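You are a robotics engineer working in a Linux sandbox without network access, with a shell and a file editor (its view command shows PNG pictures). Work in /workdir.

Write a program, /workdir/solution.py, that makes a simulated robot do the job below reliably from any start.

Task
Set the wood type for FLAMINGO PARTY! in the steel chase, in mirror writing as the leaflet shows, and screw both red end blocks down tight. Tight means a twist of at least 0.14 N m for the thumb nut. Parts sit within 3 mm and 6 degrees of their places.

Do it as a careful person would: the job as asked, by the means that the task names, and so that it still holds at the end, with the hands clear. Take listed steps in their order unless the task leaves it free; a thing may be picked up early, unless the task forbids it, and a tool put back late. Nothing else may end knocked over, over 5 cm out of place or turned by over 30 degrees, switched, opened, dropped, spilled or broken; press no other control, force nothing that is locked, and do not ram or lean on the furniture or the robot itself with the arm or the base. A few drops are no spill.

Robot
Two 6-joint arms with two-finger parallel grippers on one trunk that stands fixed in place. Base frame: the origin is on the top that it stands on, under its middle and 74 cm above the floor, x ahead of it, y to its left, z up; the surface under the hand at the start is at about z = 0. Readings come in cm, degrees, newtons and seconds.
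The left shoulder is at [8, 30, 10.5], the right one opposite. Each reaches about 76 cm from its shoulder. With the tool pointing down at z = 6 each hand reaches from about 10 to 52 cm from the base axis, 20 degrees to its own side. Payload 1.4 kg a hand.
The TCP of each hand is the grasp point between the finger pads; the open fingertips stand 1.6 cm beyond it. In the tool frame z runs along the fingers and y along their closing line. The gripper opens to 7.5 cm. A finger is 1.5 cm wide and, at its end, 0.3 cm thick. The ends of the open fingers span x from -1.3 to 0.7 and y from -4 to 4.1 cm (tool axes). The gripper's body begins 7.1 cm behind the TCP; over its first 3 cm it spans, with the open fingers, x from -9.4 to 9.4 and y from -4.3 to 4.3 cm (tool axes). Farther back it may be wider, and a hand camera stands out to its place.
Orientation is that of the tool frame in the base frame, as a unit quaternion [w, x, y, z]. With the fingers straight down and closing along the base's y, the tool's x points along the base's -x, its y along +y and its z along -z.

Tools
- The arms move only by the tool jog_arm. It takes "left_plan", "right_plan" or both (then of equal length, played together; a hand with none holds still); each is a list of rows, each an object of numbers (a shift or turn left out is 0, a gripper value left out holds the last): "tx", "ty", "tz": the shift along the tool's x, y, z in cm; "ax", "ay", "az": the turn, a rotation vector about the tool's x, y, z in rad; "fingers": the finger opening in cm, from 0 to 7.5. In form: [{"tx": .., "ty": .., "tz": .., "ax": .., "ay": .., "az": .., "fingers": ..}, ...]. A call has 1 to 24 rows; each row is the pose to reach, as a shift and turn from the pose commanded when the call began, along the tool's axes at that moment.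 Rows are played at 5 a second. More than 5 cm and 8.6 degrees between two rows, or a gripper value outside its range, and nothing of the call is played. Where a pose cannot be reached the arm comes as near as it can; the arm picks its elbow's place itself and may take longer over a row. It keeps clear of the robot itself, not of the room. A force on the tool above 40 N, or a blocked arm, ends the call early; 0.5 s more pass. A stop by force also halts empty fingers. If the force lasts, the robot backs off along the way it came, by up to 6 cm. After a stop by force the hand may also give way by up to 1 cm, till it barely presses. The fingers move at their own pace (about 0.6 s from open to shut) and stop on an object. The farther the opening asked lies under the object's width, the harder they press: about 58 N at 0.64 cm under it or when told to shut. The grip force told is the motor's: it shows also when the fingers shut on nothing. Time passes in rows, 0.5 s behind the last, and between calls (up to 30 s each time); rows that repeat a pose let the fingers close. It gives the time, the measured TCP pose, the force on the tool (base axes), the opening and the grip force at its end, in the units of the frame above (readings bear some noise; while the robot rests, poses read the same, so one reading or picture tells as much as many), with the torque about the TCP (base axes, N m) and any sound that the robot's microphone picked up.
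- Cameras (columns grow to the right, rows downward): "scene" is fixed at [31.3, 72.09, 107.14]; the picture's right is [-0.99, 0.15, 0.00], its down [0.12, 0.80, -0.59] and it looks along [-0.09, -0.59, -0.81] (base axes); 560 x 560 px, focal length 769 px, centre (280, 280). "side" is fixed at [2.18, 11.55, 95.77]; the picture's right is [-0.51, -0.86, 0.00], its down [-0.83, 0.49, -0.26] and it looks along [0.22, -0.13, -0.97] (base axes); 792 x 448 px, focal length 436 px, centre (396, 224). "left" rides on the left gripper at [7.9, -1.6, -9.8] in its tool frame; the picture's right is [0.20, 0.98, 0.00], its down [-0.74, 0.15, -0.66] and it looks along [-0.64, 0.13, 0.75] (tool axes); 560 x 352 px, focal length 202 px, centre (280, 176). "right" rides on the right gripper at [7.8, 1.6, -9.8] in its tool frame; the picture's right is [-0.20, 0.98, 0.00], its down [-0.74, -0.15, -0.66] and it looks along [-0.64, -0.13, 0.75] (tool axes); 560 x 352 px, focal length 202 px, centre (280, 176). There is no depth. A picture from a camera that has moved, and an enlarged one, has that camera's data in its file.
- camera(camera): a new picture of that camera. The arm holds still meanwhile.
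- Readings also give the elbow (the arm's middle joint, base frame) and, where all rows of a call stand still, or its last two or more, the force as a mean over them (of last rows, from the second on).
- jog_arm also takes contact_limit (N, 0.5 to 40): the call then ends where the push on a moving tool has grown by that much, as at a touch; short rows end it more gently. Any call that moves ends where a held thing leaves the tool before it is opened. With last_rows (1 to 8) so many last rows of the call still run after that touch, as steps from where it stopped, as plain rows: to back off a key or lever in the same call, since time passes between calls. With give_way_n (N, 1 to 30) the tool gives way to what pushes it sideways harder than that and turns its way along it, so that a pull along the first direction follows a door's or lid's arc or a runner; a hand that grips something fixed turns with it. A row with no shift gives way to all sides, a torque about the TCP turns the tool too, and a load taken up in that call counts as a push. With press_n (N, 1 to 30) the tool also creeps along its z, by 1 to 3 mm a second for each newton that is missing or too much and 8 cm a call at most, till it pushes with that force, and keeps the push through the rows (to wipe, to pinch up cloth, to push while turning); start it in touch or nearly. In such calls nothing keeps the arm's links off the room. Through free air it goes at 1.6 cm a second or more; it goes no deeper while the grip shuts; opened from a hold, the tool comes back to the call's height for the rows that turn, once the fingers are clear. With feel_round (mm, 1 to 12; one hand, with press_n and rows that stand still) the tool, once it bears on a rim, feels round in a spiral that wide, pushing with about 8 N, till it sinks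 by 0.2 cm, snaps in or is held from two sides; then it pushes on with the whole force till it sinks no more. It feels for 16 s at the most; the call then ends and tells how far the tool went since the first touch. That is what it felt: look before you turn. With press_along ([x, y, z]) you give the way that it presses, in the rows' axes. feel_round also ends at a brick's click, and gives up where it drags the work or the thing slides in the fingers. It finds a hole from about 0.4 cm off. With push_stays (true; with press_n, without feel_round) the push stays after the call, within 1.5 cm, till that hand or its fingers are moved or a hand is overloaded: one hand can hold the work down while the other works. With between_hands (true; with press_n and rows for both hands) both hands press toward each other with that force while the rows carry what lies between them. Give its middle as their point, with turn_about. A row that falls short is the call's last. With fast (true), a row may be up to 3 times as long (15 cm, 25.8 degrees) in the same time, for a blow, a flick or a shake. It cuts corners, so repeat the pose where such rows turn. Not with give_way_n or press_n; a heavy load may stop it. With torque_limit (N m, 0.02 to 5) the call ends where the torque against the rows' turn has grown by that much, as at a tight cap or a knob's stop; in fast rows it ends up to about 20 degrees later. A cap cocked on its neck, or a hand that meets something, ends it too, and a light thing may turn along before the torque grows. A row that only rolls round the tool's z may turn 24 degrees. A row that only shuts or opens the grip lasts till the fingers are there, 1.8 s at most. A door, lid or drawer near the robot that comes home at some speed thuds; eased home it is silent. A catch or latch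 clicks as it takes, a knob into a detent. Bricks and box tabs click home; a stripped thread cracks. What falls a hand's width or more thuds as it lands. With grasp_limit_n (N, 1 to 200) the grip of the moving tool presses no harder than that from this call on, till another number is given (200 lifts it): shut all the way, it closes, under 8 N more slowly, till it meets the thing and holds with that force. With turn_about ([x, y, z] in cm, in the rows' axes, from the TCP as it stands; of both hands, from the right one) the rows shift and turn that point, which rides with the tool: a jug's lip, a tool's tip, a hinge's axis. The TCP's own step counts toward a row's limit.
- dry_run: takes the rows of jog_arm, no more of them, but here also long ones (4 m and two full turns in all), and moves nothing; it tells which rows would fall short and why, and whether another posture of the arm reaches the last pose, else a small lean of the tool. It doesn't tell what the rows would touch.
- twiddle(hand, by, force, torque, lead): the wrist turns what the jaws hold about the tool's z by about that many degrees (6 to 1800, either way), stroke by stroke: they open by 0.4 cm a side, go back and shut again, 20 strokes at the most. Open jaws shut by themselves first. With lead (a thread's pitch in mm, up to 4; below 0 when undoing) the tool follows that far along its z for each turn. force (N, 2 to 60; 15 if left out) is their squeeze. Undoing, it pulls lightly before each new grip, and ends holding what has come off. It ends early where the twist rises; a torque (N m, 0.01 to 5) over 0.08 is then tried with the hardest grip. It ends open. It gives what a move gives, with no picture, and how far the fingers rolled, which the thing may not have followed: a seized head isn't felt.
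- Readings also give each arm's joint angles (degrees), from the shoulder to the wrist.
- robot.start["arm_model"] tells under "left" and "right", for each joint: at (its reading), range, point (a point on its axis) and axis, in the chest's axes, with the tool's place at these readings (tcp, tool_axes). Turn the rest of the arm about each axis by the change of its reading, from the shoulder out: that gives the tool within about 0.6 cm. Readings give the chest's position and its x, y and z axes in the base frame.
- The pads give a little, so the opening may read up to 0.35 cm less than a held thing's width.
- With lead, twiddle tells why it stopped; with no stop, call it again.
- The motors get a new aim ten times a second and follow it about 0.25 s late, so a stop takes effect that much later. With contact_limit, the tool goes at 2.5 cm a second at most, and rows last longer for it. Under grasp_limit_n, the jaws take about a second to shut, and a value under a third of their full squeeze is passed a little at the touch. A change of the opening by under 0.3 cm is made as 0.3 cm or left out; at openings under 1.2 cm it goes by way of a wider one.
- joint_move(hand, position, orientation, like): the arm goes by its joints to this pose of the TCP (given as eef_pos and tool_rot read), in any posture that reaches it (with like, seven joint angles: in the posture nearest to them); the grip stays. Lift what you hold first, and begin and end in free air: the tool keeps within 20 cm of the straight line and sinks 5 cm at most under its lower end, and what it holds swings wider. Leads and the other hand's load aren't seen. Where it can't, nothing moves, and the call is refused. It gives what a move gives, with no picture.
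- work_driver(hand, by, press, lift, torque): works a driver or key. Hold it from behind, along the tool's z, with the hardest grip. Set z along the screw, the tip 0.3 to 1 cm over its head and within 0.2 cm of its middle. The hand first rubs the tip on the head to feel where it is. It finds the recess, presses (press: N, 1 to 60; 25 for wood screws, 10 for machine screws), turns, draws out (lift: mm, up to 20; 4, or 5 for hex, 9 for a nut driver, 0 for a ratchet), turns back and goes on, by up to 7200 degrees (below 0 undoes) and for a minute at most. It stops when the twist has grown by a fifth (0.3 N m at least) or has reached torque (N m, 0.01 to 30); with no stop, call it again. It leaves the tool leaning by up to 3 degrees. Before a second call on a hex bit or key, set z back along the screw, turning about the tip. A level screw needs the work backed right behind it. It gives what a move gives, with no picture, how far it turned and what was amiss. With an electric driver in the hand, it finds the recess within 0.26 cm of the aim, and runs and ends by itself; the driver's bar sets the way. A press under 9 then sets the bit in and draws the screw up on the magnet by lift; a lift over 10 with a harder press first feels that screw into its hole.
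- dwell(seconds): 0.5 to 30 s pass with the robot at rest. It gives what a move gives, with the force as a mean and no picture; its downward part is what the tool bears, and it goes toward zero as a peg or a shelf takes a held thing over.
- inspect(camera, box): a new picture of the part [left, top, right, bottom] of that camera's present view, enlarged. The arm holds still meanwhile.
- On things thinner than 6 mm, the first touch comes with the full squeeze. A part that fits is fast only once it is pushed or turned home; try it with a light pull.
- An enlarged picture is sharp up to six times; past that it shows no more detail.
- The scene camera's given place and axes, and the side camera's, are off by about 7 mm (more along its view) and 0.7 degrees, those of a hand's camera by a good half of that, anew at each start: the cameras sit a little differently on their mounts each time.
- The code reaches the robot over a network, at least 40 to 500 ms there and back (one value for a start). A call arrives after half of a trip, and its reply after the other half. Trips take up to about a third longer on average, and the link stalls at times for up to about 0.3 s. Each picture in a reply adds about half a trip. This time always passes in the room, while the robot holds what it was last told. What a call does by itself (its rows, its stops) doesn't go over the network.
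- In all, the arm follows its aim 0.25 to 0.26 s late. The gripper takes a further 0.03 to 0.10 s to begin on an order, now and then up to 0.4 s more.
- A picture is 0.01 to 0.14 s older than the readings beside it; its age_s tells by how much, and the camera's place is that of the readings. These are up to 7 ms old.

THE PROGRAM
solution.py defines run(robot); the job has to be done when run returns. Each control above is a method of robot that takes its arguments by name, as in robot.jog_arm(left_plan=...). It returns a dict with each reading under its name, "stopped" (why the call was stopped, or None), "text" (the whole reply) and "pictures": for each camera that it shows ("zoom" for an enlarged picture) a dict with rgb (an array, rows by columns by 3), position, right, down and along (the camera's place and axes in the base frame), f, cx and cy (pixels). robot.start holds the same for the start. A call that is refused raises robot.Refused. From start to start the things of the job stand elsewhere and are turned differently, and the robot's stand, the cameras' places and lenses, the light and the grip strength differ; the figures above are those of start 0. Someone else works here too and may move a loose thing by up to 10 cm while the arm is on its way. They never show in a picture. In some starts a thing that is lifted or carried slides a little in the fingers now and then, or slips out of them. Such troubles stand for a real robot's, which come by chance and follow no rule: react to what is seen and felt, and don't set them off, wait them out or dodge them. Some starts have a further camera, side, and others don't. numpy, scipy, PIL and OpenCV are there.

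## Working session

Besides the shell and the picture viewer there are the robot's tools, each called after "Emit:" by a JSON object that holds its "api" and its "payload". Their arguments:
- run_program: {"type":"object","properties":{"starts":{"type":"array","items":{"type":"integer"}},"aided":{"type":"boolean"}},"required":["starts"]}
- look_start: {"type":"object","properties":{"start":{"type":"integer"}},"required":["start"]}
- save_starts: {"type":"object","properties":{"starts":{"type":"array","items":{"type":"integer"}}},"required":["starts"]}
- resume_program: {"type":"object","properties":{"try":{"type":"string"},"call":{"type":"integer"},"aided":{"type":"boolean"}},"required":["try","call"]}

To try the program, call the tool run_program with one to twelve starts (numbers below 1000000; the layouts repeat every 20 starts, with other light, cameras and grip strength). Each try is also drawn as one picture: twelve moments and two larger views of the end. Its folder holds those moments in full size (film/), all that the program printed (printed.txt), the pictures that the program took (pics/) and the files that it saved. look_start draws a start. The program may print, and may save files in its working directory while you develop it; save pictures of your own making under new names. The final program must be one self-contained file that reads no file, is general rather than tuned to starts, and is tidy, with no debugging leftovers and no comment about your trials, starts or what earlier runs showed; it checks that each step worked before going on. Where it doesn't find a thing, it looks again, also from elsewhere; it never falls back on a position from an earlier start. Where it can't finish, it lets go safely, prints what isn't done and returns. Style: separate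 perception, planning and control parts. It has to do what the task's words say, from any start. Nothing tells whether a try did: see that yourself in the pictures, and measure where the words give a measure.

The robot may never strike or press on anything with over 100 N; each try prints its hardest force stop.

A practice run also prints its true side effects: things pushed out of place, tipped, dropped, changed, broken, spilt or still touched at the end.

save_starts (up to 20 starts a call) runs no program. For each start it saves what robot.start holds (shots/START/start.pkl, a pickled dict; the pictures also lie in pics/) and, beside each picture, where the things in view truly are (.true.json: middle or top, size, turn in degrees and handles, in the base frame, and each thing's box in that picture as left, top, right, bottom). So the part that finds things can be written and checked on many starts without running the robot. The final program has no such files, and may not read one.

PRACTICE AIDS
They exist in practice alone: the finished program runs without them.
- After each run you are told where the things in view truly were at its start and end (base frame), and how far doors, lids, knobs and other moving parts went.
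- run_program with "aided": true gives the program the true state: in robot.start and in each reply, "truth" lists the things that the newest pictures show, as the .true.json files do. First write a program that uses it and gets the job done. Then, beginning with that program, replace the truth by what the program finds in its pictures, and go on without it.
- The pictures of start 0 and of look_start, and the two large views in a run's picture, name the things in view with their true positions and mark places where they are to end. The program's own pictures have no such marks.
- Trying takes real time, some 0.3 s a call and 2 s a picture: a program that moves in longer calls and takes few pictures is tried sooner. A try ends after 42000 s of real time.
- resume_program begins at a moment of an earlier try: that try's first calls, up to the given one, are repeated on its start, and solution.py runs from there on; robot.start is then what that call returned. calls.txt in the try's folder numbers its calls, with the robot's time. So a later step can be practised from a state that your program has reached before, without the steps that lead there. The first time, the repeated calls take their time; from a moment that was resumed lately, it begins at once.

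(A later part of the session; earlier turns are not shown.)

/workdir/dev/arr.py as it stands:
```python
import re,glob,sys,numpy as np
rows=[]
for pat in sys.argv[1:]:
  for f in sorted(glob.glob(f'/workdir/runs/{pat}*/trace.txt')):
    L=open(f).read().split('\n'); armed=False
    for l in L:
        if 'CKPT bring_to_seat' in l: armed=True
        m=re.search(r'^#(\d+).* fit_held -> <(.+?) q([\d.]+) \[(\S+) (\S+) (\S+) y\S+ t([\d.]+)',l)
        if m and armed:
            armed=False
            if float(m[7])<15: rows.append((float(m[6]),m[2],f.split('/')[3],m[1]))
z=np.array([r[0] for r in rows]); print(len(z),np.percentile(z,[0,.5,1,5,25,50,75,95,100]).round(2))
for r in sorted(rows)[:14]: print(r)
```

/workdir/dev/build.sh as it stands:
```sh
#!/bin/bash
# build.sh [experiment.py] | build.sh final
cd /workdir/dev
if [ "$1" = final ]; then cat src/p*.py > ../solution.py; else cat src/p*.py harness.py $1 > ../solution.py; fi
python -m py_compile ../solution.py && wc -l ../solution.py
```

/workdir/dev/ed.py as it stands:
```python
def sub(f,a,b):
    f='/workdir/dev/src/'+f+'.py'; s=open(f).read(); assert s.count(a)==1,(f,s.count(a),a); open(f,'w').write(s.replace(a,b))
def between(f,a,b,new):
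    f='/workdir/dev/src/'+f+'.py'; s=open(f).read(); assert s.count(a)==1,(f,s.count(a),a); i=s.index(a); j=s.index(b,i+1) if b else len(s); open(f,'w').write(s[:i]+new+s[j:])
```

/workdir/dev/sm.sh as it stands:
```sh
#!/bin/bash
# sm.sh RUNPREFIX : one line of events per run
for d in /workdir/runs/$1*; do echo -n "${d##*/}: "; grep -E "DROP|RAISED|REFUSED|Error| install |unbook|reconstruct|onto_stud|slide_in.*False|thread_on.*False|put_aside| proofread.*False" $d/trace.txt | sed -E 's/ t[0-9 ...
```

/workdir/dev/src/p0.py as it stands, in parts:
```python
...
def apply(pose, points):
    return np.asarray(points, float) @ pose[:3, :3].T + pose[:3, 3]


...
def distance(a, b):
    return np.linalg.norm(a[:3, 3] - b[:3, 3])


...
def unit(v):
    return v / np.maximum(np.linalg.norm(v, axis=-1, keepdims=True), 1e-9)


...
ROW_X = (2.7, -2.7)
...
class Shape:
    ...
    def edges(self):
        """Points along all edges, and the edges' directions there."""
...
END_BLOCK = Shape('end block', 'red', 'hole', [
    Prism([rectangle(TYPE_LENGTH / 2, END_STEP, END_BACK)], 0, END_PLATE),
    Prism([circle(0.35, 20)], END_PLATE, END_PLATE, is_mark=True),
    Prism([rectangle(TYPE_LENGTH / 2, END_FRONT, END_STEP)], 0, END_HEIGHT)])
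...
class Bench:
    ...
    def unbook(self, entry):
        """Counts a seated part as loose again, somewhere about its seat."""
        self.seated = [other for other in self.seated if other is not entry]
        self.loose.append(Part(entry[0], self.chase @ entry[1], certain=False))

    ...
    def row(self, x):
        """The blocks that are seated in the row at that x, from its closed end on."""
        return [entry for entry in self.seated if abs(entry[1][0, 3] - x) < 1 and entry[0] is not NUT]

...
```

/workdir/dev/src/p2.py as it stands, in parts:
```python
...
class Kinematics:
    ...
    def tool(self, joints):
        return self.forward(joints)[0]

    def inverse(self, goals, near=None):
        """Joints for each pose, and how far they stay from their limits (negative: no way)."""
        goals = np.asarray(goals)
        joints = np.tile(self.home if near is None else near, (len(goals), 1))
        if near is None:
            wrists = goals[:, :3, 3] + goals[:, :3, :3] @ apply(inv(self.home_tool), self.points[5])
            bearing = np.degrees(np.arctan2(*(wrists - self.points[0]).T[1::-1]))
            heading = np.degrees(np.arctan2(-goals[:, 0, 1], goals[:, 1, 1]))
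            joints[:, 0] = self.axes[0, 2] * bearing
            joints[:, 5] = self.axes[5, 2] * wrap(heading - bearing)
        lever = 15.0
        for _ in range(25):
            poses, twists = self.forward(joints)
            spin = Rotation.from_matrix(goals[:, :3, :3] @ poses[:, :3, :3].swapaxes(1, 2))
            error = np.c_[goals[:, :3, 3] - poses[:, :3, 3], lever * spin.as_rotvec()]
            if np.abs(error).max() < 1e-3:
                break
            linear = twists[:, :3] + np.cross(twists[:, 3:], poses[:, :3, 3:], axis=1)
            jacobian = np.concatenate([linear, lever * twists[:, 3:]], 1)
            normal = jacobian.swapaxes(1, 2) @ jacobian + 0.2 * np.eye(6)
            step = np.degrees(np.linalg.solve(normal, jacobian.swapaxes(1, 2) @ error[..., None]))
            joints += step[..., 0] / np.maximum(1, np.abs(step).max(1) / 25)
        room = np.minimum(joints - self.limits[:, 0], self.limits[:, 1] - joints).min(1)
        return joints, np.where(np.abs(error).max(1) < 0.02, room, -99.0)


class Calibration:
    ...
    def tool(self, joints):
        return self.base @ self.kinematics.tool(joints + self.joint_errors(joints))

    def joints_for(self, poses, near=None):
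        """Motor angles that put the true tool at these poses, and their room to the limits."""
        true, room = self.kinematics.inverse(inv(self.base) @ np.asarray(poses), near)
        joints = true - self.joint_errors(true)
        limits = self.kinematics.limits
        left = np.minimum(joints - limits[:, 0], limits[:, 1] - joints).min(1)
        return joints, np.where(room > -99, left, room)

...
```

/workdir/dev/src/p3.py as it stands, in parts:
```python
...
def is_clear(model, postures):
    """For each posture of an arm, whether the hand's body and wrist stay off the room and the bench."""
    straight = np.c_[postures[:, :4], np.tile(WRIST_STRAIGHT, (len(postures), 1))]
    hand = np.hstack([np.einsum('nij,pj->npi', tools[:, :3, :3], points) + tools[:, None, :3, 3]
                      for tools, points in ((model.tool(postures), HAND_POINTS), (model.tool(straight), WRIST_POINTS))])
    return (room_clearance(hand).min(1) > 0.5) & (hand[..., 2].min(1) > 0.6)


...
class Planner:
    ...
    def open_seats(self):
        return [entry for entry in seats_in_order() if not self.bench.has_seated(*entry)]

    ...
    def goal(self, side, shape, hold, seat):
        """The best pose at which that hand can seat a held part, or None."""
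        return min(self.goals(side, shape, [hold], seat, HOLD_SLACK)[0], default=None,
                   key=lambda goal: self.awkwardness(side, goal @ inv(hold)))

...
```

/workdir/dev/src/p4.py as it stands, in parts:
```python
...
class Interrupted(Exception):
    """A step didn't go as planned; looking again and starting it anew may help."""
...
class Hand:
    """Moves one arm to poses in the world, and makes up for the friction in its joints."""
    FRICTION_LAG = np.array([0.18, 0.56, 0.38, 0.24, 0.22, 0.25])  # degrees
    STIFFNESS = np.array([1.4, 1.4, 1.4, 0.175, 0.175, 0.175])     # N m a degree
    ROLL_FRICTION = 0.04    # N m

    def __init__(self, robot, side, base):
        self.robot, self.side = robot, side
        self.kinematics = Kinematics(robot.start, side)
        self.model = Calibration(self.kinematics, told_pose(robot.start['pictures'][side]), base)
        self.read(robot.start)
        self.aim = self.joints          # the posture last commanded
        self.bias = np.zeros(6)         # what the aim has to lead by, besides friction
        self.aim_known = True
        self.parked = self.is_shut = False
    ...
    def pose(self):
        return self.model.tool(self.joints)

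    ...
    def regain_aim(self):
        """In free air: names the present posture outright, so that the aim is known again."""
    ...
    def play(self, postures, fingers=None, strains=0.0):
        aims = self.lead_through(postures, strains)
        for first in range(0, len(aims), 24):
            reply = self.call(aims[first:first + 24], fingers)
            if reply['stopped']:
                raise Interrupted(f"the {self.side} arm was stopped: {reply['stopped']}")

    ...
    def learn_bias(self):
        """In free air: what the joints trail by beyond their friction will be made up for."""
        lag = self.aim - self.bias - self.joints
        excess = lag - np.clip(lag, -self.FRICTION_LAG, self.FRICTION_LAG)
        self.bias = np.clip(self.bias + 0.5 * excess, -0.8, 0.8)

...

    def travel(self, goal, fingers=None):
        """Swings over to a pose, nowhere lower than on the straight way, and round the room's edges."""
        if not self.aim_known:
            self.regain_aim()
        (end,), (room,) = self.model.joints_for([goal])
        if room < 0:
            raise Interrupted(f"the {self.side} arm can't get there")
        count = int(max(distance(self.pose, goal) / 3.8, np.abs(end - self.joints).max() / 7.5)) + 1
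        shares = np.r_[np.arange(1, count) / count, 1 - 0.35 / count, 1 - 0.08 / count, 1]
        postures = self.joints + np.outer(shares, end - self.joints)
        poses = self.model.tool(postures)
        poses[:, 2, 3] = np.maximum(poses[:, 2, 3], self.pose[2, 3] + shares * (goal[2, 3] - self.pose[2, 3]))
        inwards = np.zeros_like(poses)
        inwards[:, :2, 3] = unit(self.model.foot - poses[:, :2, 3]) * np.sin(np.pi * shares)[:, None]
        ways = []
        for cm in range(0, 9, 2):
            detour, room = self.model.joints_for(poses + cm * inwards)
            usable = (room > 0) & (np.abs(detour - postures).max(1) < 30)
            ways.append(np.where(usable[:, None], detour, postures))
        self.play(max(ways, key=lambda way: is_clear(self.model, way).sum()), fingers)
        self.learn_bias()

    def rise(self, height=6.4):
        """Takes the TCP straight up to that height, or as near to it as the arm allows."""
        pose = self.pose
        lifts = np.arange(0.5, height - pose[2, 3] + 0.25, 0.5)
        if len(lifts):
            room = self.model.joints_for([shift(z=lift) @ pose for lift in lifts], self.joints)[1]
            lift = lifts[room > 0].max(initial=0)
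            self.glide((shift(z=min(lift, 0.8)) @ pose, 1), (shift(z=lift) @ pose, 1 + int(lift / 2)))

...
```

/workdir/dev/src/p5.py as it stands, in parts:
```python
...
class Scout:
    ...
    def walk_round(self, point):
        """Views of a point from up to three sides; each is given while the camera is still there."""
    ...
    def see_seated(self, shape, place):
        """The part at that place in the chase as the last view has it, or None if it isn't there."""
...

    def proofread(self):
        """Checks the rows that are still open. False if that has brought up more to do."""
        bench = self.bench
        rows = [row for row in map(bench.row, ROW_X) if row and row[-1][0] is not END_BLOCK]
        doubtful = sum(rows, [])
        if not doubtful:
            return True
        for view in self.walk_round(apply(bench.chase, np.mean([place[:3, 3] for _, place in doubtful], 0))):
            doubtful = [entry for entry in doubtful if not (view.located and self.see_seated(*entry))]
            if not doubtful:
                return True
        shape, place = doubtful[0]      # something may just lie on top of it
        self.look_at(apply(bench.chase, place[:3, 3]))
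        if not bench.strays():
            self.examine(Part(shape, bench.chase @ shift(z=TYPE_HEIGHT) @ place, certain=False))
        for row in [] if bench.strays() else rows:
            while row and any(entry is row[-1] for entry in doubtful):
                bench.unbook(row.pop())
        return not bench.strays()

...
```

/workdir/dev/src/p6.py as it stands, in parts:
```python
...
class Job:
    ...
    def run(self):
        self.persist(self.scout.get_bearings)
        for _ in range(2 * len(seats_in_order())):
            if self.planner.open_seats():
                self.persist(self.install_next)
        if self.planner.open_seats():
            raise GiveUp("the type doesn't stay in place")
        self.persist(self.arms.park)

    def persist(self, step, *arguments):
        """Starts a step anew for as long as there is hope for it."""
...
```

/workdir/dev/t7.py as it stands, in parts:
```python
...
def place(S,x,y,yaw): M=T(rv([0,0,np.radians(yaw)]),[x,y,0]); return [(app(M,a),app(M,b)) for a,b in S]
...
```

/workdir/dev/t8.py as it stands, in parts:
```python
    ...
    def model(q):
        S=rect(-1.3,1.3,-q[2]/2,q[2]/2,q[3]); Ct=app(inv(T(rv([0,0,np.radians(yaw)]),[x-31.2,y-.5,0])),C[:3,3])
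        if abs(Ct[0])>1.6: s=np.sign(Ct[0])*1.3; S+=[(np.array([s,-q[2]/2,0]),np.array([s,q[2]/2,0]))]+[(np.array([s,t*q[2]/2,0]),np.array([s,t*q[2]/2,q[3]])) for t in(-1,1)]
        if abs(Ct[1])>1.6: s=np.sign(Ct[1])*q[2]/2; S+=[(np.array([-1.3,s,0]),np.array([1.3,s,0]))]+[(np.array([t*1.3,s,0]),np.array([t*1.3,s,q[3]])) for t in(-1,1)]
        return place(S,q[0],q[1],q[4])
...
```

```bash
cd /workdir/dev && cp -r src src_bak13 && python - <<'E'
from ed import *
between('p4','    def travel(self, goal, fingers=None):','    def rise(self, height=6.4):','''    def travel(self, goal, fingers=None):
        """Swings over to a pose in an arch above the straight way, and round the room's edges."""
        if not self.aim_known:
            self.regain_aim()
        (end,), (room,) = self.model.joints_for([goal])
        if room < 0:
            raise Interrupted(f"the {self.side} arm can't get there")
        length = distance(self.pose, goal)
        count = int(max(length / 3.8, np.abs(end - self.joints).max() / 7.5)) + 1
        shares = np.r_[np.arange(1, count) / count, 1 - 0.35 / count, 1 - 0.08 / count, 1]
        postures = self.joints + np.outer(shares, end - self.joints)
        straight = self.pose[2, 3] + shares * (goal[2, 3] - self.pose[2, 3])
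        arch = np.minimum(1.5 * length * np.minimum(shares, 1 - shares), self.ARCH)
        for heights in (straight, straight + arch / 2, straight + arch):
            postures = self.bent(postures, np.outer((heights - self.model.tool(postures)[:, 2, 3]).clip(0), Z))
        inwards = unit(self.model.foot - self.model.tool(postures)[:, :2, 3]) * np.sin(np.pi * shares)[:, None]
        ways = [self.bent(postures, cm * inwards @ [X, Y]) for cm in range(0, 9, 2)]
        self.play(max(ways, key=lambda way: is_clear(self.model, way).sum()), fingers)
        self.learn_bias()

    def bent(self, postures, shifts):
        """These postures with the tool shifted, wherever the arm allows that."""
        poses = self.model.tool(postures)
        poses[:, :3, 3] += shifts
        detour, room = self.model.joints_for(poses)
        usable = (room > 0) & (np.abs(detour - postures).max(1) < 30)
        return np.where(usable[:, None], detour, postures)

''')
sub('p4','''    ROLL_FRICTION = 0.04    # N m
''','''    ROLL_FRICTION = 0.04    # N m
    ARCH = 1.5              # extra height under way, where the soft joints let the hand dip
''')
E
sed -n '/def travel/,/def can_reach/p' src/p4.py; cat ed.py
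```

```text
    def travel(self, goal, fingers=None):
        """Swings over to a pose in an arch above the straight way, and round the room's edges."""
        if not self.aim_known:
            self.regain_aim()
        (end,), (room,) = self.model.joints_for([goal])
        if room < 0:
            raise Interrupted(f"the {self.side} arm can't get there")
        length = distance(self.pose, goal)
        count = int(max(length / 3.8, np.abs(end - self.joints).max() / 7.5)) + 1
        shares = np.r_[np.arange(1, count) / count, 1 - 0.35 / count, 1 - 0.08 / count, 1]
        postures = self.joints + np.outer(shares, end - self.joints)
        straight = self.pose[2, 3] + shares * (goal[2, 3] - self.pose[2, 3])
        arch = np.minimum(1.5 * length * np.minimum(shares, 1 - shares), self.ARCH)
        for heights in (straight, straight + arch / 2, straight + arch):
            postures = self.bent(postures, np.outer((heights - self.model.tool(postures)[:, 2, 3]).clip(0), Z))
        inwards = unit(self.model.foot - self.model.tool(postures)[:, :2, 3]) * np.sin(np.pi * shares)[:, None]
        ways = [self.bent(postures, cm * inwards @ [X, Y]) for cm in range(0, 9, 2)]
        self.play(max(ways, key=lambda way: is_clear(self.model, way).sum()), fingers)
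        self.learn_bias()

    def bent(self, postures, shifts):
        """These postures with the tool shifted, wherever the arm allows that."""
        poses = self.model.tool(postures)
        poses[:, :3, 3] += shifts
        detour, room = self.model.joints_for(poses)
        usable = (room > 0) & (np.abs(detour - postures).max(1) < 30)
        return np.where(usable[:, None], detour, postures)

    def rise(self, height=6.4):
        """Takes the TCP straight up to that height, or as near to it as the arm allows."""
        pose = self.pose
        lifts = np.arange(0.5, height - pose[2, 3] + 0.25, 0.5)
        if len(lifts):
            room = self.model.joints_for([shift(z=lift) @ pose for lift in lifts], self.joints)[1]
            lift = lifts[room > 0].max(initial=0)
            self.glide((shift(z=min(lift, 0.8)) @ pose, 1), (shift(z=lift) @ pose, 1 + int(lift / 2)))

    def can_reach(self, *poses, margin=0.5):
def sub(f,a,b):
    f='/workdir/dev/src/'+f+'.py'; s=open(f).read(); assert s.count(a)==1,(f,s.count(a),a); open(f,'w').write(s.replace(a,b))
def between(f,a,b,new):
    f='/workdir/dev/src/'+f+'.py'; s=open(f).read(); assert s.count(a)==1,(f,s.count(a),a); i=s.index(a); j=s.index(b,i+1) if b else len(s); open(f,'w').write(s[:i]+new+s[j:])
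```

```bash
cd /workdir/dev && python - <<'E'
from ed import *
sub('p2','''        joints = np.tile(self.home if near is None else near, (len(goals), 1))
''','''        joints = np.zeros((len(goals), 6)) + (self.home if near is None else near)
''')
sub('p4','''        detour, room = self.model.joints_for(poses)
''','''        detour, room = self.model.joints_for(poses, postures)
''')
between('p5','    def proofread(self):','        shape, place = doubtful[0]','''    def unconfirmed(self, entries):
        """Those of these seated parts that are in their places in no view from around them."""
        if entries:
            for view in self.walk_round(apply(self.bench.chase, np.mean([place[:3, 3] for _, place in entries], 0))):
                entries = [entry for entry in entries if not (view.located and self.see_seated(*entry))]
                if not entries:
                    break
        return entries

    def proofread(self):
        """Checks the rows that are still open. False if that has brought up more to do."""
        bench = self.bench
        rows = [row for row in map(bench.row, ROW_X) if row and row[-1][0] is not END_BLOCK]
        doubtful = self.unconfirmed(sum(rows, []))
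        if not doubtful:
            return True
''')
sub('p6','''                self.persist(self.install_next)
        if self.planner.open_seats():
''','''                self.persist(self.install_next)
        set_type = [entry for entry in self.bench.seated if entry[0].body == 'wood']
        for entry in self.persist(self.scout.unconfirmed, set_type):
            self.bench.unbook(entry)
        if self.planner.open_seats():
''')
E
sed -n '/def unconfirmed/,/def look(self/p' src/p5.py; ./build.sh e0.py
```

```text
    def unconfirmed(self, entries):
        """Those of these seated parts that are in their places in no view from around them."""
        if entries:
            for view in self.walk_round(apply(self.bench.chase, np.mean([place[:3, 3] for _, place in entries], 0))):
                entries = [entry for entry in entries if not (view.located and self.see_seated(*entry))]
                if not entries:
                    break
        return entries

    def proofread(self):
        """Checks the rows that are still open. False if that has brought up more to do."""
        bench = self.bench
        rows = [row for row in map(bench.row, ROW_X) if row and row[-1][0] is not END_BLOCK]
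        doubtful = self.unconfirmed(sum(rows, []))
        if not doubtful:
            return True
        shape, place = doubtful[0]      # something may just lie on top of it
        self.look_at(apply(bench.chase, place[:3, 3]))
        if not bench.strays():
            self.examine(Part(shape, bench.chase @ shift(z=TYPE_HEIGHT) @ place, certain=False))
        for row in [] if bench.strays() else rows:
            while row and any(entry is row[-1] for entry in doubtful):
                bench.unbook(row.pop())
        return not bench.strays()

    def look(self, camera):
2720 ../solution.py
```

Emit:
{"api": "run_program", "payload": {"starts": [301,310,311,312,313,314,315,316,317,318,319]}}

```text
start 301: the program ran to its end; ended at 1168 s after 836 calls; force stops 0; side effects: none; picture: runs/050_start301/film.png
truly, at the start (base frame, cm): type chase middle [31.2, 0.7, 1.7], turned -90.0 degrees; letter block middle [26.7, -21.6, 1.8], turned -90.0 degrees; letter block middle [33.7, -16.0, 1.8], turned -90.0 degrees; letter block middle [40.7, 22.6, 1.8], turned -90.0 degrees; letter block middle [33.7, -21.6, 1.8], turned -90.0 degrees; letter block middle [40.7, 17.0, 1.8], turned -90.0 degrees; letter block middle [33.7, -27.2, 1.8], turned -90.0 degrees; letter block middle [40.7, -21.6, 1.8], turned -90.0 degrees; letter block middle [33.7, 22.6, 1.8], turned -90.0 degrees; flamingo block middle [33.7, 28.2, 1.8], turned -90.0 degrees; letter block middle [26.7, 17.0, 1.8], turned -90.0 degrees; letter block middle [23.4, -33.9, 1.5], turned -122.0 degrees; letter block middle [33.7, 17.0, 1.8], turned -90.0 degrees; letter block middle [26.7, -16.0, 1.8], turned -90.0 degrees; letter block middle [26.7, 28.2, 1.8], turned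 -90.0 degrees; exclamation block middle [41.5, -16.2, 1.8], turned 86.0 degrees
truly, at the end (base frame, cm): type chase middle [31.1, 0.7, 1.7], turned -90.0 degrees; letter block middle [33.8, -7.9, 2.2], turned -90.0 degrees; letter block middle [33.8, -6.4, 2.2], turned -90.0 degrees; letter block middle [28.4, -4.0, 2.2], turned -90.0 degrees; letter block middle [33.8, -2.5, 2.2], turned -90.0 degrees; letter block middle [33.8, -0.9, 2.2], turned -90.0 degrees; letter block middle [33.8, 0.6, 2.2], turned -90.0 degrees; letter block middle [33.8, 2.4, 2.2], turned -90.0 degrees; letter block middle [33.8, 4.4, 2.2], turned -90.0 degrees; flamingo block middle [28.4, -7.7, 2.2], turned -90.0 degrees; letter block middle [28.4, -5.8, 2.2], turned -90.0 degrees; letter block middle [33.8, -4.6, 2.2], turned -90.0 degrees; letter block middle [28.4, -2.0, 2.2], turned -90.0 degrees; letter block middle [28.4, -0.2, 2.2], turned -90.0 degrees; letter block middle [28.4, 1.6, 2.2], turned -90.0 degrees; exclamation block middle [28.4, 3.2, 2.2], turned -90.0 degrees
calls 836 t 1167.5 cpu 61

start 310: the program ran to its end; ended at 1612 s after 1021 calls; force stops 0; side effects: none; picture: runs/050_start310/film.png
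truly, at the start (base frame, cm): type chase middle [31.6, -4.5, 1.7], turned -89.0 degrees; letter block middle [27.3, -26.8, 1.8], turned -89.0 degrees; letter block middle [34.3, -21.2, 1.8], turned -89.0 degrees; letter block middle [40.9, 17.5, 1.8], turned -89.0 degrees; letter block middle [32.2, -26.3, 1.8], turned 101.0 degrees; letter block middle [48.4, 5.1, 1.8], turned 26.0 degrees; letter block middle [34.4, -32.4, 1.8], turned -89.0 degrees; letter block middle [41.3, -26.7, 1.8], turned -89.0 degrees; letter block middle [33.9, 17.4, 1.8], turned -89.0 degrees; flamingo block middle [33.8, 23.0, 1.8], turned -89.0 degrees; letter block middle [26.9, 11.8, 1.8], turned -89.0 degrees; letter block middle [25.8, -34.9, 1.8], turned 9.0 degrees; letter block middle [33.9, 11.8, 1.8], turned -89.0 degrees; letter block middle [27.3, -21.2, 1.8], turned -89.0 degrees; letter block middle [26.8, 23.0, 1.8], turned -89.0 degrees; exclamation block middle [41.3, -21.1, 1.8], turned -89.0 degrees
truly, at the end (base frame, cm): type chase middle [31.5, -4.5, 1.7], turned -90.0 degrees; letter block middle [34.3, -13.1, 2.2], turned -90.0 degrees; letter block middle [34.3, -11.5, 2.2], turned -90.0 degrees; letter block middle [34.3, -9.8, 2.2], turned -90.0 degrees; letter block middle [34.2, -7.7, 2.2], turned -90.0 degrees; letter block middle [34.2, -6.1, 2.2], turned 90.0 degrees; letter block middle [34.2, -4.6, 2.2], turned -90.0 degrees; letter block middle [34.2, -2.8, 2.2], turned -90.0 degrees; letter block middle [34.2, -0.8, 2.2], turned -90.0 degrees; flamingo block middle [28.9, -12.9, 2.2], turned -90.0 degrees; letter block middle [28.9, -11.0, 2.2], turned -90.0 degrees; letter block middle [28.9, -9.2, 2.2], turned -90.0 degrees; letter block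 middle [28.8, -7.3, 2.2], turned -90.0 degrees; letter block middle [28.8, -5.4, 2.2], turned -90.0 degrees; letter block middle [28.8, -3.6, 2.2], turned -90.0 degrees; exclamation block middle [28.8, -2.1, 2.2], turned -90.0 degrees
calls 1021 t 1611.8 cpu 95

start 311: the program ran to its end; ended at 1179 s after 863 calls; force stops 0; side effects: none; picture: runs/050_start311/film.png
truly, at the start (base frame, cm): type chase middle [25.7, 6.1, 1.7], turned -93.0 degrees; letter block middle [20.2, -15.9, 1.8], turned -93.0 degrees; letter block middle [27.4, -10.6, 1.8], turned -93.0 degrees; letter block middle [36.3, 27.6, 1.8], turned -93.0 degrees; letter block middle [27.2, -16.2, 1.8], turned -93.0 degrees; letter block middle [43.1, 14.9, 1.8], turned 117.0 degrees; letter block middle [26.9, -21.8, 1.8], turned -93.0 degrees; letter block middle [34.2, -16.6, 1.8], turned -93.0 degrees; letter block middle [29.3, 27.9, 1.8], turned -93.0 degrees; flamingo block middle [29.5, 33.5, 1.8], turned -93.0 degrees; letter block middle [22.0, 22.6, 1.8], turned -93.0 degrees; letter block middle [21.7, -28.0, 1.5], turned -8.0 degrees; letter block middle [29.0, 22.3, 1.8], turned -93.0 degrees; letter block middle [20.5, -10.3, 1.8], turned -93.0 degrees; letter block middle [22.5, 33.8, 1.8], turned -93.0 degrees; exclamation block middle [34.4, -11.0, 1.8], turned -93.0 degrees
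truly, at the end (base frame, cm): type chase middle [25.6, 6.1, 1.7], turned -93.0 degrees; letter block middle [27.9, -2.6, 2.2], turned -93.0 degrees; letter block middle [27.9, -1.0, 2.2], turned -93.0 degrees; letter block middle [28.1, 0.8, 2.2], turned -93.0 degrees; letter block middle [28.2, 2.8, 2.2], turned -93.0 degrees; letter block middle [28.3, 4.4, 2.2], turned 87.0 degrees; letter block middle [28.3, 5.9, 2.2], turned -93.0 degrees; letter block middle [28.4, 7.8, 2.2], turned -93.0 degrees; letter block middle [28.5, 9.8, 2.2], turned -93.0 degrees; flamingo block middle [22.5, -2.1, 2.2], turned -93.0 degrees; letter block middle [22.6, -0.2, 2.2], turned -93.0 degrees; letter block middle [22.7, 1.6, 2.2], turned -93.0 degrees; letter block middle [22.8, 3.6, 2.2], turned -93.0 degrees; letter block middle [22.9, 5.4, 2.2], turned -92.0 degrees; letter block middle [23.0, 7.3, 2.2], turned -92.0 degrees; exclamation block middle [23.0, 8.8, 2.2], turned -92.0 degrees
calls 863 t 1179.4 cpu 66

start 312: the program ran to its end; ended at 1221 s after 870 calls; force stops 0; side effects: none; picture: runs/050_start312/film.png
truly, at the start (base frame, cm): type chase middle [30.8, -4.3, 1.7], turned -91.0 degrees; letter block middle [26.1, -26.6, 1.8], turned -91.0 degrees; letter block middle [33.1, -21.0, 1.8], turned -91.0 degrees; letter block middle [40.6, 17.5, 1.8], turned -91.0 degrees; letter block middle [33.1, -26.6, 1.8], turned -91.0 degrees; letter block middle [49.3, 4.7, 1.8], turned 153.0 degrees; letter block middle [33.0, -32.2, 1.8], turned -91.0 degrees; letter block middle [40.1, -26.7, 1.8], turned -91.0 degrees; letter block middle [33.6, 17.6, 1.8], turned -91.0 degrees; flamingo block middle [33.7, 23.2, 1.8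], turned -91.0 degrees; letter block middle [26.5, 12.0, 1.8], turned -91.0 degrees; letter block middle [27.7, -35.3, 1.8], turned -128.0 degrees; letter block middle [33.5, 12.0, 1.8], turned -91.0 degrees; letter block middle [26.1, -21.0, 1.8], turned -91.0 degrees; letter block middle [26.7, 23.2, 1.8], turned -91.0 degrees; exclamation block middle [40.1, -21.1, 1.8], turned -91.0 degrees
truly, at the end (base frame, cm): type chase middle [30.7, -4.3, 1.7], turned -91.0 degrees; letter block middle [33.3, -13.0, 2.2], turned -91.0 degrees; letter block middle [33.4, -11.4, 2.2], turned -91.0 degrees; letter block middle [28.0, -8.9, 2.2], turned -91.0 degrees; letter block middle [33.4, -7.6, 2.2], turned -91.0 degrees; letter block middle [33.4, -6.0, 2.2], turned 89.0 degrees; letter block middle [33.4, -4.5, 2.2], turned -91.0 degrees; letter block middle [33.5, -2.6, 2.2], turned -91.0 degrees; letter block middle [33.5, -0.6, 2.2], turned -91.0 degrees; flamingo block middle [27.9, -12.7, 2.2], turned -91.0 degrees; letter block middle [28.0, -10.8, 2.2], turned -91.0 degrees; letter block middle [33.4, -9.6, 2.2], turned -91.0 degrees; letter block middle [28.0, -7.0, 2.2], turned -91.0 degrees; letter block middle [28.0, -5.2, 2.2], turned -91.0 degrees; letter block middle [28.1, -3.3, 2.2], turned -91.0 degrees; exclamation block middle [28.0, -1.8, 2.2], turned -91.0 degrees
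calls 870 t 1221.1 cpu 78

start 313: the program ran to its end; ended at 1351 s after 972 calls; force stops 0; side effects: none; picture: runs/050_start313/film.png
truly, at the start (base frame, cm): type chase middle [26.2, -9.3, 1.7], turned -90.0 degrees; letter block middle [21.7, -31.6, 1.8], turned -90.0 degrees; letter block middle [28.7, -26.0, 1.8], turned -90.0 degrees; letter block middle [35.7, 12.6, 1.8], turned -90.0 degrees; letter block middle [28.7, -31.6, 1.8], turned -90.0 degrees; letter block middle [43.0, 1.8, 1.8], turned 36.0 degrees; letter block middle [28.7, -37.2, 1.8], turned -90.0 degrees; letter block middle [35.7, -31.6, 1.8], turned -90.0 degrees; letter block middle [28.7, 12.6, 1.8], turned -90.0 degrees; flamingo block middle [28.7, 18.2, 1.8], turned -90.0 degrees; letter block middle [21.7, 7.0, 1.8], turned -90.0 degrees; letter block middle [18.0, -48.6, 1.2], turned -4.0 degrees; letter block middle [28.7, 7.0, 1.8], turned -90.0 degrees; letter block middle [21.7, -26.0, 1.8], turned -90.0 degrees; letter block middle [21.7, 18.2, 1.8], turned -90.0 degrees; exclamation block middle [38.2, -24.8, 1.8], turned -152.0 degrees
truly, at the end (base frame, cm): type chase middle [26.0, -9.4, 1.7], turned -90.0 degrees; letter block middle [28.7, -17.9, 2.2], turned -90.0 degrees; letter block middle [28.7, -16.4, 2.2], turned -90.0 degrees; letter block middle [28.7, -14.6, 2.2], turned -90.0 degrees; letter block middle [28.7, -12.6, 2.2], turned -90.0 degrees; letter block middle [28.7, -10.9, 2.2], turned 90.0 degrees; letter block middle [28.7, -9.4, 2.2], turned -90.0 degrees; letter block middle [28.7, -7.6, 2.2], turned -90.0 degrees; letter block middle [28.7, -5.6, 2.2], turned -90.0 degrees; flamingo block middle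 [23.3, -17.7, 2.2], turned -90.0 degrees; letter block middle [23.3, -15.9, 2.2], turned -90.0 degrees; letter block middle [23.3, -14.0, 2.2], turned -90.0 degrees; letter block middle [23.3, -12.1, 2.2], turned -90.0 degrees; letter block middle [23.3, -10.2, 2.2], turned -90.0 degrees; letter block middle [23.3, -8.4, 2.2], turned -90.0 degrees; exclamation block middle [23.3, -6.9, 2.2], turned -90.0 degrees
calls 972 t 1350.8 cpu 95

start 314: the program ran to its end; ended at 1950 s after 1303 calls; force stops 0; side effects: none; picture: runs/050_start314/film.png
truly, at the start (base frame, cm): type chase middle [31.2, -4.3, 1.7], turned -90.0 degrees; letter block middle [26.7, -26.6, 1.8], turned -90.0 degrees; letter block middle [33.7, -21.0, 1.8], turned -90.0 degrees; letter block middle [40.7, 17.6, 1.8], turned -90.0 degrees; letter block middle [33.7, -26.6, 1.8], turned -90.0 degrees; letter block middle [47.7, 7.5, 1.8], turned 97.0 degrees; letter block middle [33.7, -32.2, 1.8], turned -90.0 degrees; letter block middle [40.7, -26.6, 1.8], turned -90.0 degrees; letter block middle [33.7, 17.6, 1.8], turned -90.0 degrees; flamingo block middle [33.7, 23.2, 1.8], turned -90.0 degrees; letter block middle [26.7, 12.0, 1.8], turned -90.0 degrees; letter block middle [16.1, -35.2, 1.2], turned -74.0 degrees; letter block middle [33.7, 12.0, 1.8], turned -90.0 degrees; letter block middle [26.7, -21.0, 1.8], turned -90.0 degrees; letter block middle [26.7, 23.2, 1.8], turned -90.0 degrees; exclamation block middle [40.7, -21.0, 1.8], turned -90.0 degrees
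truly, at the end (base frame, cm): type chase middle [31.0, -4.4, 1.7], turned -90.0 degrees; letter block middle [33.7, -13.0, 2.2], turned -90.0 degrees; letter block middle [33.7, -11.4, 2.2], turned -90.0 degrees; letter block middle [33.8, -9.4, 2.0], turned -90.0 degrees; letter block middle [33.7, -7.3, 2.2], turned -90.0 degrees; letter block middle [33.7, -5.6, 2.2], turned 90.0 degrees; letter block middle [33.7, -4.2, 2.2], turned -90.0 degrees; letter block middle [33.7, -2.3, 2.2], turned -90.0 degrees; letter block middle [33.7, -0.3, 2.2], turned -90.0 degrees; flamingo block middle [28.4, -12.7, 2.2], turned -90.0 degrees; letter block middle [28.4, -10.9, 2.2], turned -90.0 degrees; letter block middle [28.4, -9.0, 2.2], turned -90.0 degrees; letter block middle [28.4, -7.1, 2.2], turned -90.0 degrees; letter block middle [28.3, -5.2, 2.2], turned -90.0 degrees; letter block middle [28.3, -3.4, 2.2], turned -90.0 degrees; exclamation block middle [28.3, -1.9, 2.2], turned -90.0 degrees
Stopped: the type doesn't stay in place.
Not in place or not tight: A
calls 1303 t 1950.2 cpu 102

start 315: the program ran to its end; ended at 1422 s after 970 calls; force stops 0; side effects: none; picture: runs/050_start315/film.png
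truly, at the start (base frame, cm): type chase middle [26.2, -9.3, 1.7], turned -90.0 degrees; letter block middle [21.7, -31.6, 1.8], turned -90.0 degrees; letter block middle [28.7, -26.0, 1.8], turned -90.0 degrees; letter block middle [35.7, 12.6, 1.8], turned -90.0 degrees; letter block middle [25.9, -30.8, 1.8], turned 178.0 degrees; letter block middle [35.7, 7.0, 1.8], turned -90.0 degrees; letter block middle [28.7, -37.2, 1.8], turned -90.0 degrees; letter block middle [35.7, -31.6, 1.8], turned -90.0 degrees; letter block middle [28.7, 12.6, 1.8], turned -90.0 degrees; flamingo block middle [28.7, 18.2, 1.8], turned -90.0 degrees; letter block middle [21.7, 7.0, 1.8], turned -90.0 degrees; letter block middle [17.4, -43.5, 1.5], turned 149.0 degrees; letter block middle [28.7, 7.0, 1.8], turned -90.0 degrees; letter block middle [21.7, -26.0, 1.8], turned -90.0 degrees; letter block middle [21.7, 18.2, 1.8], turned -90.0 degrees; exclamation block middle [35.7, -26.0, 1.8], turned -90.0 degrees
truly, at the end (base frame, cm): type chase middle [26.0, -9.4, 1.7], turned -90.0 degrees; letter block middle [28.7, -18.0, 2.2], turned -90.0 degrees; letter block middle [28.7, -16.4, 2.2], turned -90.0 degrees; letter block middle [23.3, -14.0, 2.2], turned -90.0 degrees; letter block middle [28.7, -12.6, 2.2], turned -90.0 degrees; letter block middle [28.7, -10.9, 2.2], turned -90.0 degrees; letter block middle [28.7, -9.4, 2.2], turned -90.0 degrees; letter block middle [28.7, -7.5, 2.2], turned -90.0 degrees; letter block middle [28.7, -5.6, 2.2], turned -90.0 degrees; flamingo block middle [23.3, -17.7, 2.2], turned -90.0 degrees; letter block middle [23.4, -15.9, 2.2], turned -90.0 degrees; letter block middle [28.7, -14.6, 2.2], turned -90.0 degrees; letter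 block middle [23.3, -12.1, 2.2], turned -90.0 degrees; letter block middle [23.3, -10.2, 2.2], turned -90.0 degrees; letter block middle [23.3, -8.4, 2.2], turned -90.0 degrees; exclamation block middle [23.3, -6.8, 2.2], turned -90.0 degrees
calls 970 t 1421.9 cpu 112

start 316: the program ran to its end; ended at 1204 s after 900 calls; force stops 0; side effects: none; picture: runs/050_start316/film.png
truly, at the start (base frame, cm): type chase middle [31.2, -4.3, 1.7], turned -90.0 degrees; letter block middle [26.7, -26.6, 1.8], turned -90.0 degrees; letter block middle [33.7, -21.0, 1.8], turned -90.0 degrees; letter block middle [40.7, 17.6, 1.8], turned -90.0 degrees; letter block middle [31.8, -26.3, 1.8], turned -149.0 degrees; letter block middle [40.7, 12.0, 1.8], turned -90.0 degrees; letter block middle [33.7, -32.2, 1.8], turned -90.0 degrees; letter block middle [40.7, -26.6, 1.8], turned -90.0 degrees; letter block middle [33.7, 17.6, 1.8], turned -90.0 degrees; flamingo block middle [33.7, 23.2, 1.8], turned -90.0 degrees; letter block middle [26.7, 12.0, 1.8], turned -90.0 degrees; letter block middle [16.0, -40.7, 1.2], turned -174.0 degrees; letter block middle [33.7, 12.0, 1.8], turned -90.0 degrees; letter block middle [26.7, -21.0, 1.8], turned -90.0 degrees; letter block middle [26.7, 23.2, 1.8], turned -90.0 degrees; exclamation block middle [40.7, -21.0, 1.8], turned -90.0 degrees
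truly, at the end (base frame, cm): type chase middle [31.1, -4.3, 1.7], turned -90.0 degrees; letter block middle [33.8, -12.9, 2.2], turned -90.0 degrees; letter block middle [33.8, -11.3, 2.2], turned -90.0 degrees; letter block middle [33.8, -9.5, 2.2], turned -90.0 degrees; letter block middle [33.8, -7.5, 2.2], turned -90.0 degrees; letter block middle [33.8, -5.9, 2.2], turned -90.0 degrees; letter block middle [33.8, -4.4, 2.2], turned -90.0 degrees; letter block middle [33.8, -2.5, 2.2], turned -90.0 degrees; letter block middle [33.8, -0.5, 2.2], turned -90.0 degrees; flamingo block middle [28.4, -12.7, 2.2], turned -90.0 degrees; letter block middle [28.4, -10.8, 2.2], turned -90.0 degrees; letter block middle [28.4, -8.9, 2.2], turned -90.0 degrees; letter block middle [28.4, -7.0, 2.2], turned -90.0 degrees; letter block middle [28.4, -5.1, 2.2], turned -90.0 degrees; letter block middle [28.4, -3.3, 2.2], turned -90.0 degrees; exclamation block middle [28.4, -1.8, 2.2], turned -90.0 degrees
calls 900 t 1204.5 cpu 74

start 317: the program ran to its end; ended at 1265 s after 937 calls; force stops 0; side effects: none; picture: runs/050_start317/film.png
truly, at the start (base frame, cm): type chase middle [31.2, -4.3, 1.7], turned -90.0 degrees; letter block middle [26.7, -26.6, 1.8], turned -90.0 degrees; letter block middle [33.7, -21.0, 1.8], turned -90.0 degrees; letter block middle [40.7, 17.6, 1.8], turned -90.0 degrees; letter block middle [33.7, -26.6, 1.8], turned -90.0 degrees; letter block middle [42.6, 12.2, 1.8], turned 50.0 degrees; letter block middle [33.7, -32.2, 1.8], turned -90.0 degrees; letter block middle [40.7, -26.6, 1.8], turned -90.0 degrees; letter block middle [33.7, 17.6, 1.8], turned -90.0 degrees; flamingo block middle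 [33.7, 23.2, 1.8], turned -90.0 degrees; letter block middle [26.7, 12.0, 1.8], turned -90.0 degrees; letter block middle [23.7, -31.2, 1.8], turned -125.0 degrees; letter block middle [33.7, 12.0, 1.8], turned -90.0 degrees; letter block middle [26.7, -21.0, 1.8], turned -90.0 degrees; letter block middle [26.7, 23.2, 1.8], turned -90.0 degrees; exclamation block middle [40.7, -21.0, 1.8], turned -90.0 degrees
truly, at the end (base frame, cm): type chase middle [31.1, -4.3, 1.7], turned -90.0 degrees; letter block middle [33.8, -12.9, 2.2], turned -90.0 degrees; letter block middle [33.8, -11.3, 2.2], turned -90.0 degrees; letter block middle [28.4, -9.0, 2.2], turned -90.0 degrees; letter block middle [33.8, -7.5, 2.2], turned -90.0 degrees; letter block middle [33.8, -5.9, 2.2], turned 90.0 degrees; letter block middle [33.8, -4.4, 2.2], turned -90.0 degrees; letter block middle [33.8, -2.6, 2.2], turned -90.0 degrees; letter block middle [33.8, -0.6, 2.2], turned -90.0 degrees; flamingo block middle [28.4, -12.7, 2.2], turned -90.0 degrees; letter block middle [28.4, -10.8, 2.2], turned -90.0 degrees; letter block middle [33.8, -9.6, 2.2], turned -90.0 degrees; letter block middle [28.4, -7.0, 2.2], turned -90.0 degrees; letter block middle [28.4, -5.2, 2.2], turned -90.0 degrees; letter block middle [28.4, -3.4, 2.2], turned -90.0 degrees; exclamation block middle [28.4, -1.8, 2.2], turned -90.0 degrees
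calls 937 t 1265.2 cpu 58

start 318: the program ran to its end; ended at 1589 s after 978 calls; force stops 0; side effects: none; picture: runs/050_start318/film.png
truly, at the start (base frame, cm): type chase middle [31.2, -14.3, 1.7], turned -90.0 degrees; letter block middle [26.7, -36.6, 1.8], turned -90.0 degrees; letter block middle [33.7, -31.0, 1.8], turned -90.0 degrees; letter block middle [40.7, 7.6, 1.8], turned -90.0 degrees; letter block middle [31.2, -36.6, 1.8], turned -132.0 degrees; letter block middle [43.4, 1.4, 1.8], turned -58.0 degrees; letter block middle [33.7, -42.2, 1.8], turned -90.0 degrees; letter block middle [40.7, -36.6, 1.8], turned -90.0 degrees; letter block middle [33.7, 7.6, 1.8], turned -90.0 degrees; flamingo block middle [33.7, 13.2, 1.8], turned -90.0 degrees; letter block middle [26.7, 2.0, 1.8], turned -90.0 degrees; letter block middle [11.9, -43.3, 1.2], turned 177.0 degrees; letter block middle [33.7, 2.0, 1.8], turned -90.0 degrees; letter block middle [26.7, -31.0, 1.8], turned -90.0 degrees; letter block middle [26.7, 13.2, 1.8], turned -90.0 degrees; exclamation block middle [40.7, -31.0, 1.8], turned -90.0 degrees
truly, at the end (base frame, cm): type chase middle [31.1, -14.4, 1.7], turned -90.0 degrees; letter block middle [33.8, -23.0, 2.2], turned -90.0 degrees; letter block middle [33.8, -21.4, 2.2], turned -90.0 degrees; letter block middle [33.8, -19.6, 2.2], turned -90.0 degrees; letter block middle [33.8, -17.6, 2.2], turned -90.0 degrees; letter block middle [33.8, -16.0, 2.2], turned -90.0 degrees; letter block middle [33.8, -14.5, 2.2], turned -90.0 degrees; letter block middle [33.8, -12.6, 2.2], turned -90.0 degrees; letter block middle [33.8, -10.6, 2.2], turned -90.0 degrees; flamingo block middle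 [28.4, -22.7, 2.2], turned -90.0 degrees; letter block middle [28.4, -20.9, 2.2], turned -90.0 degrees; letter block middle [28.4, -19.0, 2.2], turned -90.0 degrees; letter block middle [28.4, -17.1, 2.2], turned -90.0 degrees; letter block middle [28.4, -15.2, 2.2], turned -90.0 degrees; letter block middle [28.4, -13.4, 2.2], turned -90.0 degrees; exclamation block middle [28.4, -11.9, 2.2], turned -90.0 degrees
calls 978 t 1589.2 cpu 92

start 319: the program ran to its end; ended at 1399 s after 905 calls; force stops 0; side effects: none; picture: runs/050_start319/film.png
truly, at the start (base frame, cm): type chase middle [31.3, 5.4, 1.7], turned -89.0 degrees; letter block middle [27.1, -17.0, 1.8], turned -89.0 degrees; letter block middle [34.0, -11.3, 1.8], turned -89.0 degrees; letter block middle [40.5, 27.4, 1.8], turned -89.0 degrees; letter block middle [34.1, -16.9, 1.8], turned -89.0 degrees; letter block middle [46.3, 16.9, 1.8], turned 165.0 degrees; letter block middle [34.1, -22.5, 1.8], turned -89.0 degrees; letter block middle [41.1, -16.8, 1.8], turned -89.0 degrees; letter block middle [33.5, 27.3, 1.8], turned -89.0 degrees; flamingo block middle [33.4, 32.9, 1.8], turned -89.0 degrees; letter block middle [26.6, 21.6, 1.8], turned -89.0 degrees; letter block middle [27.0, -27.8, 1.8], turned 117.0 degrees; letter block middle [33.6, 21.7, 1.8], turned -89.0 degrees; letter block middle [27.0, -11.4, 1.8], turned -89.0 degrees; letter block middle [26.4, 32.8, 1.8], turned -89.0 degrees; exclamation block middle [41.0, -11.2, 1.8], turned -89.0 degrees
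truly, at the end (base frame, cm): type chase middle [31.2, 5.4, 1.7], turned -89.0 degrees; letter block middle [33.9, -3.2, 2.2], turned -89.0 degrees; letter block middle [33.9, -1.6, 2.2], turned -89.0 degrees; letter block middle [33.9, 0.1, 2.2], turned -89.0 degrees; letter block middle [33.9, 2.2, 2.2], turned -89.0 degrees; letter block middle [33.9, 3.8, 2.2], turned 91.0 degrees; letter block middle [33.8, 5.3, 2.2], turned -89.0 degrees; letter block middle [33.8, 7.2, 2.2], turned -89.0 degrees; letter block middle [33.8, 9.1, 2.2], turned -89.0 degrees; flamingo block middle [28.6, -3.0, 2.2], turned -89.0 degrees; letter block middle [28.6, -1.2, 2.2], turned -89.0 degrees; letter block middle [28.5, 0.7, 2.2], turned -89.0 degrees; letter block middle [28.5, 2.6, 2.2], turned -89.0 degrees; letter block middle [28.4, 4.4, 2.2], turned -89.0 degrees; letter block middle [28.5, 6.3, 2.2], turned -89.0 degrees; exclamation block middle [28.4, 7.8, 2.2], turned -89.0 degrees
calls 905 t 1399.1 cpu 56
```

```bash
cd /workdir/dev && W=130 ./sm.sh 050; python arr.py 050
```

```text
050_start301: [F,L,A,M,I,N,G,O,fl,P,A,R,T,Y,!,ba,en,en,th,th] 
050_start310: [F,L,A,M] #150 ! was taken for I #170 I regrasp aside [I,N,G,O,fl,P] #338 A regrasp aside [A,R,T,Y] #466 R:balloon? q0.91 t21 [!] #503 R:balloon? q0.91 t21 #513 left arm was stopped: stopped in row 3 left hand: held thing left tool; commanded pose is now measured one #535 R:balloon? q0.93 t89 #546 balloon regrasp aside [ba] #611 end block regrasp aside [en,en,th,th] 
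050_start311: [F,L,A,M,I,N,G] #219 O isnt where it was [O,fl,P] #310 A regrasp aside [A,R,T,Y,!,ba,en,en,th] #679 thumb nut regrasp #686 something lies where thumb nut was to go aside [th] 
050_start312: [F,L,A,M] #145 I isnt where it was [I,N,G,O,fl,P,A,R,T,Y] #403 R:balloon? q0.91 t23 #403 no hand can take ! [!] #451 balloon regrasp aside [ba,en,en,th,th] 
050_start313: [F] #72 L isnt where it was [L,A,M] #162 slide_in False [I,N,G,O] #264 left arm was stopped: stopped in row 5 left hand: held thing left tool; commanded pose is now measured one #283 R:flamingo? q0.77 t90 #291 flamingo regrasp aside #314 R:flamingo? q0.95 t89 #324 flamingo regrasp aside [fl,P,A,R,T,Y,!] #515 right arm was stopped: out of reach [ba,en] #609 end block regrasp aside [en,th,th] 
050_start314: [F] #79 L isnt where it was [L,A,M,I,N,G,O,fl,P] #342 A regrasp aside [A,R,T,Y,!,ba] #553 R:A? q0.00 t59 #619 onto_stud False #619 thread_on False #679 onto_stud False #679 thread_on False #737 onto_stud False #737 thread_on False #794 onto_stud False #794 thread_on False #798 end block regrasp aside #853 R:A? q0.01 t54 [en] #915 end block regrasp aside [en,th] #1127 thumb nut needs another grasp [th] #1301 unbook A [2.70 -5.21 0.42 y0.0 t0.0] -> None 
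050_start315: [F,L,A] #124 right arm was stopped: stopped in row 6 right hand: held thing left tool; commanded pose is now measured one #167 R:M? q0.92 t89 #175 M regrasp aside [M] #219 left arm was stopped: stopped in row 7 left hand: held thing left tool; commanded pose is now measured one #248 R:I? q0.92 t89 #254 ! was taken for I #272 R:I? q0.92 t89 #285 I regrasp #292 right arm would meet its limits aside #315 R:I? q0.95 t89 #326 I regrasp aside [I,N,G,O,fl,P,A,R,T,Y,!,ba,en,en,th,th] 
050_start316: [F,L,A,M,I,N,G,O,fl,P,A,R] #352 T isnt where it was [T,Y,!,ba,en,en,th] #722 thumb nut regrasp #729 something lies where thumb nut was to go aside [th] 
050_start317: [F,L,A,M,I,N,G,O,fl,P,A,R,T,Y,!,ba] #467 end block regrasp aside #545 onto_stud False #545 thread_on False [en,en,th] #760 thumb nut needs another grasp #765 thumb nut needs another grasp [th] 
050_start318: [F,L,A,M,I,N,G,O] #242 flamingo regrasp aside #271 flamingo regrasp aside [fl,P,A,R,T,Y,!,ba,en,en] #618 R:thumb nut? q0.93 t27 #629 right arm was stopped: stopped in row 5 right hand: held thing left tool; commanded pose is now measured one #650 R:thumb nut? q0.92 t27 [th] #813 R:thumb nut? q0.93 t26 #823 thumb nut regrasp aside [th] 
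050_start319: [F,L,A,M,I,N,G,O,fl,P,A,R,T,Y,!,ba,en] #538 end block regrasp aside [en,th,th] 
239 [2.01 2.86 2.88 3.02 3.24 3.38 3.51 3.66 3.9 ]
(2.01, 'I', '050_start318', '151')
(2.85, 'I', '050_start312', '160')
(2.88, 'R', '050_start313', '425')
(2.89, 'flamingo', '050_start313', '330')
(2.89, 'thumb nut', '050_start301', '658')
(2.91, 'Y', '050_start310', '439')
(2.93, 'thumb nut', '050_start312', '726')
(2.97, 'thumb nut', '050_start313', '679')
(2.98, 'end block', '050_start312', '552')
(3.0, 'L', '050_start314', '114')
(3.01, 'F', '050_start314', '63')
(3.01, 'thumb nut', '050_start317', '631')
(3.02, 'M', '050_start314', '165')
(3.02, 'end block', '050_start317', '494')
```

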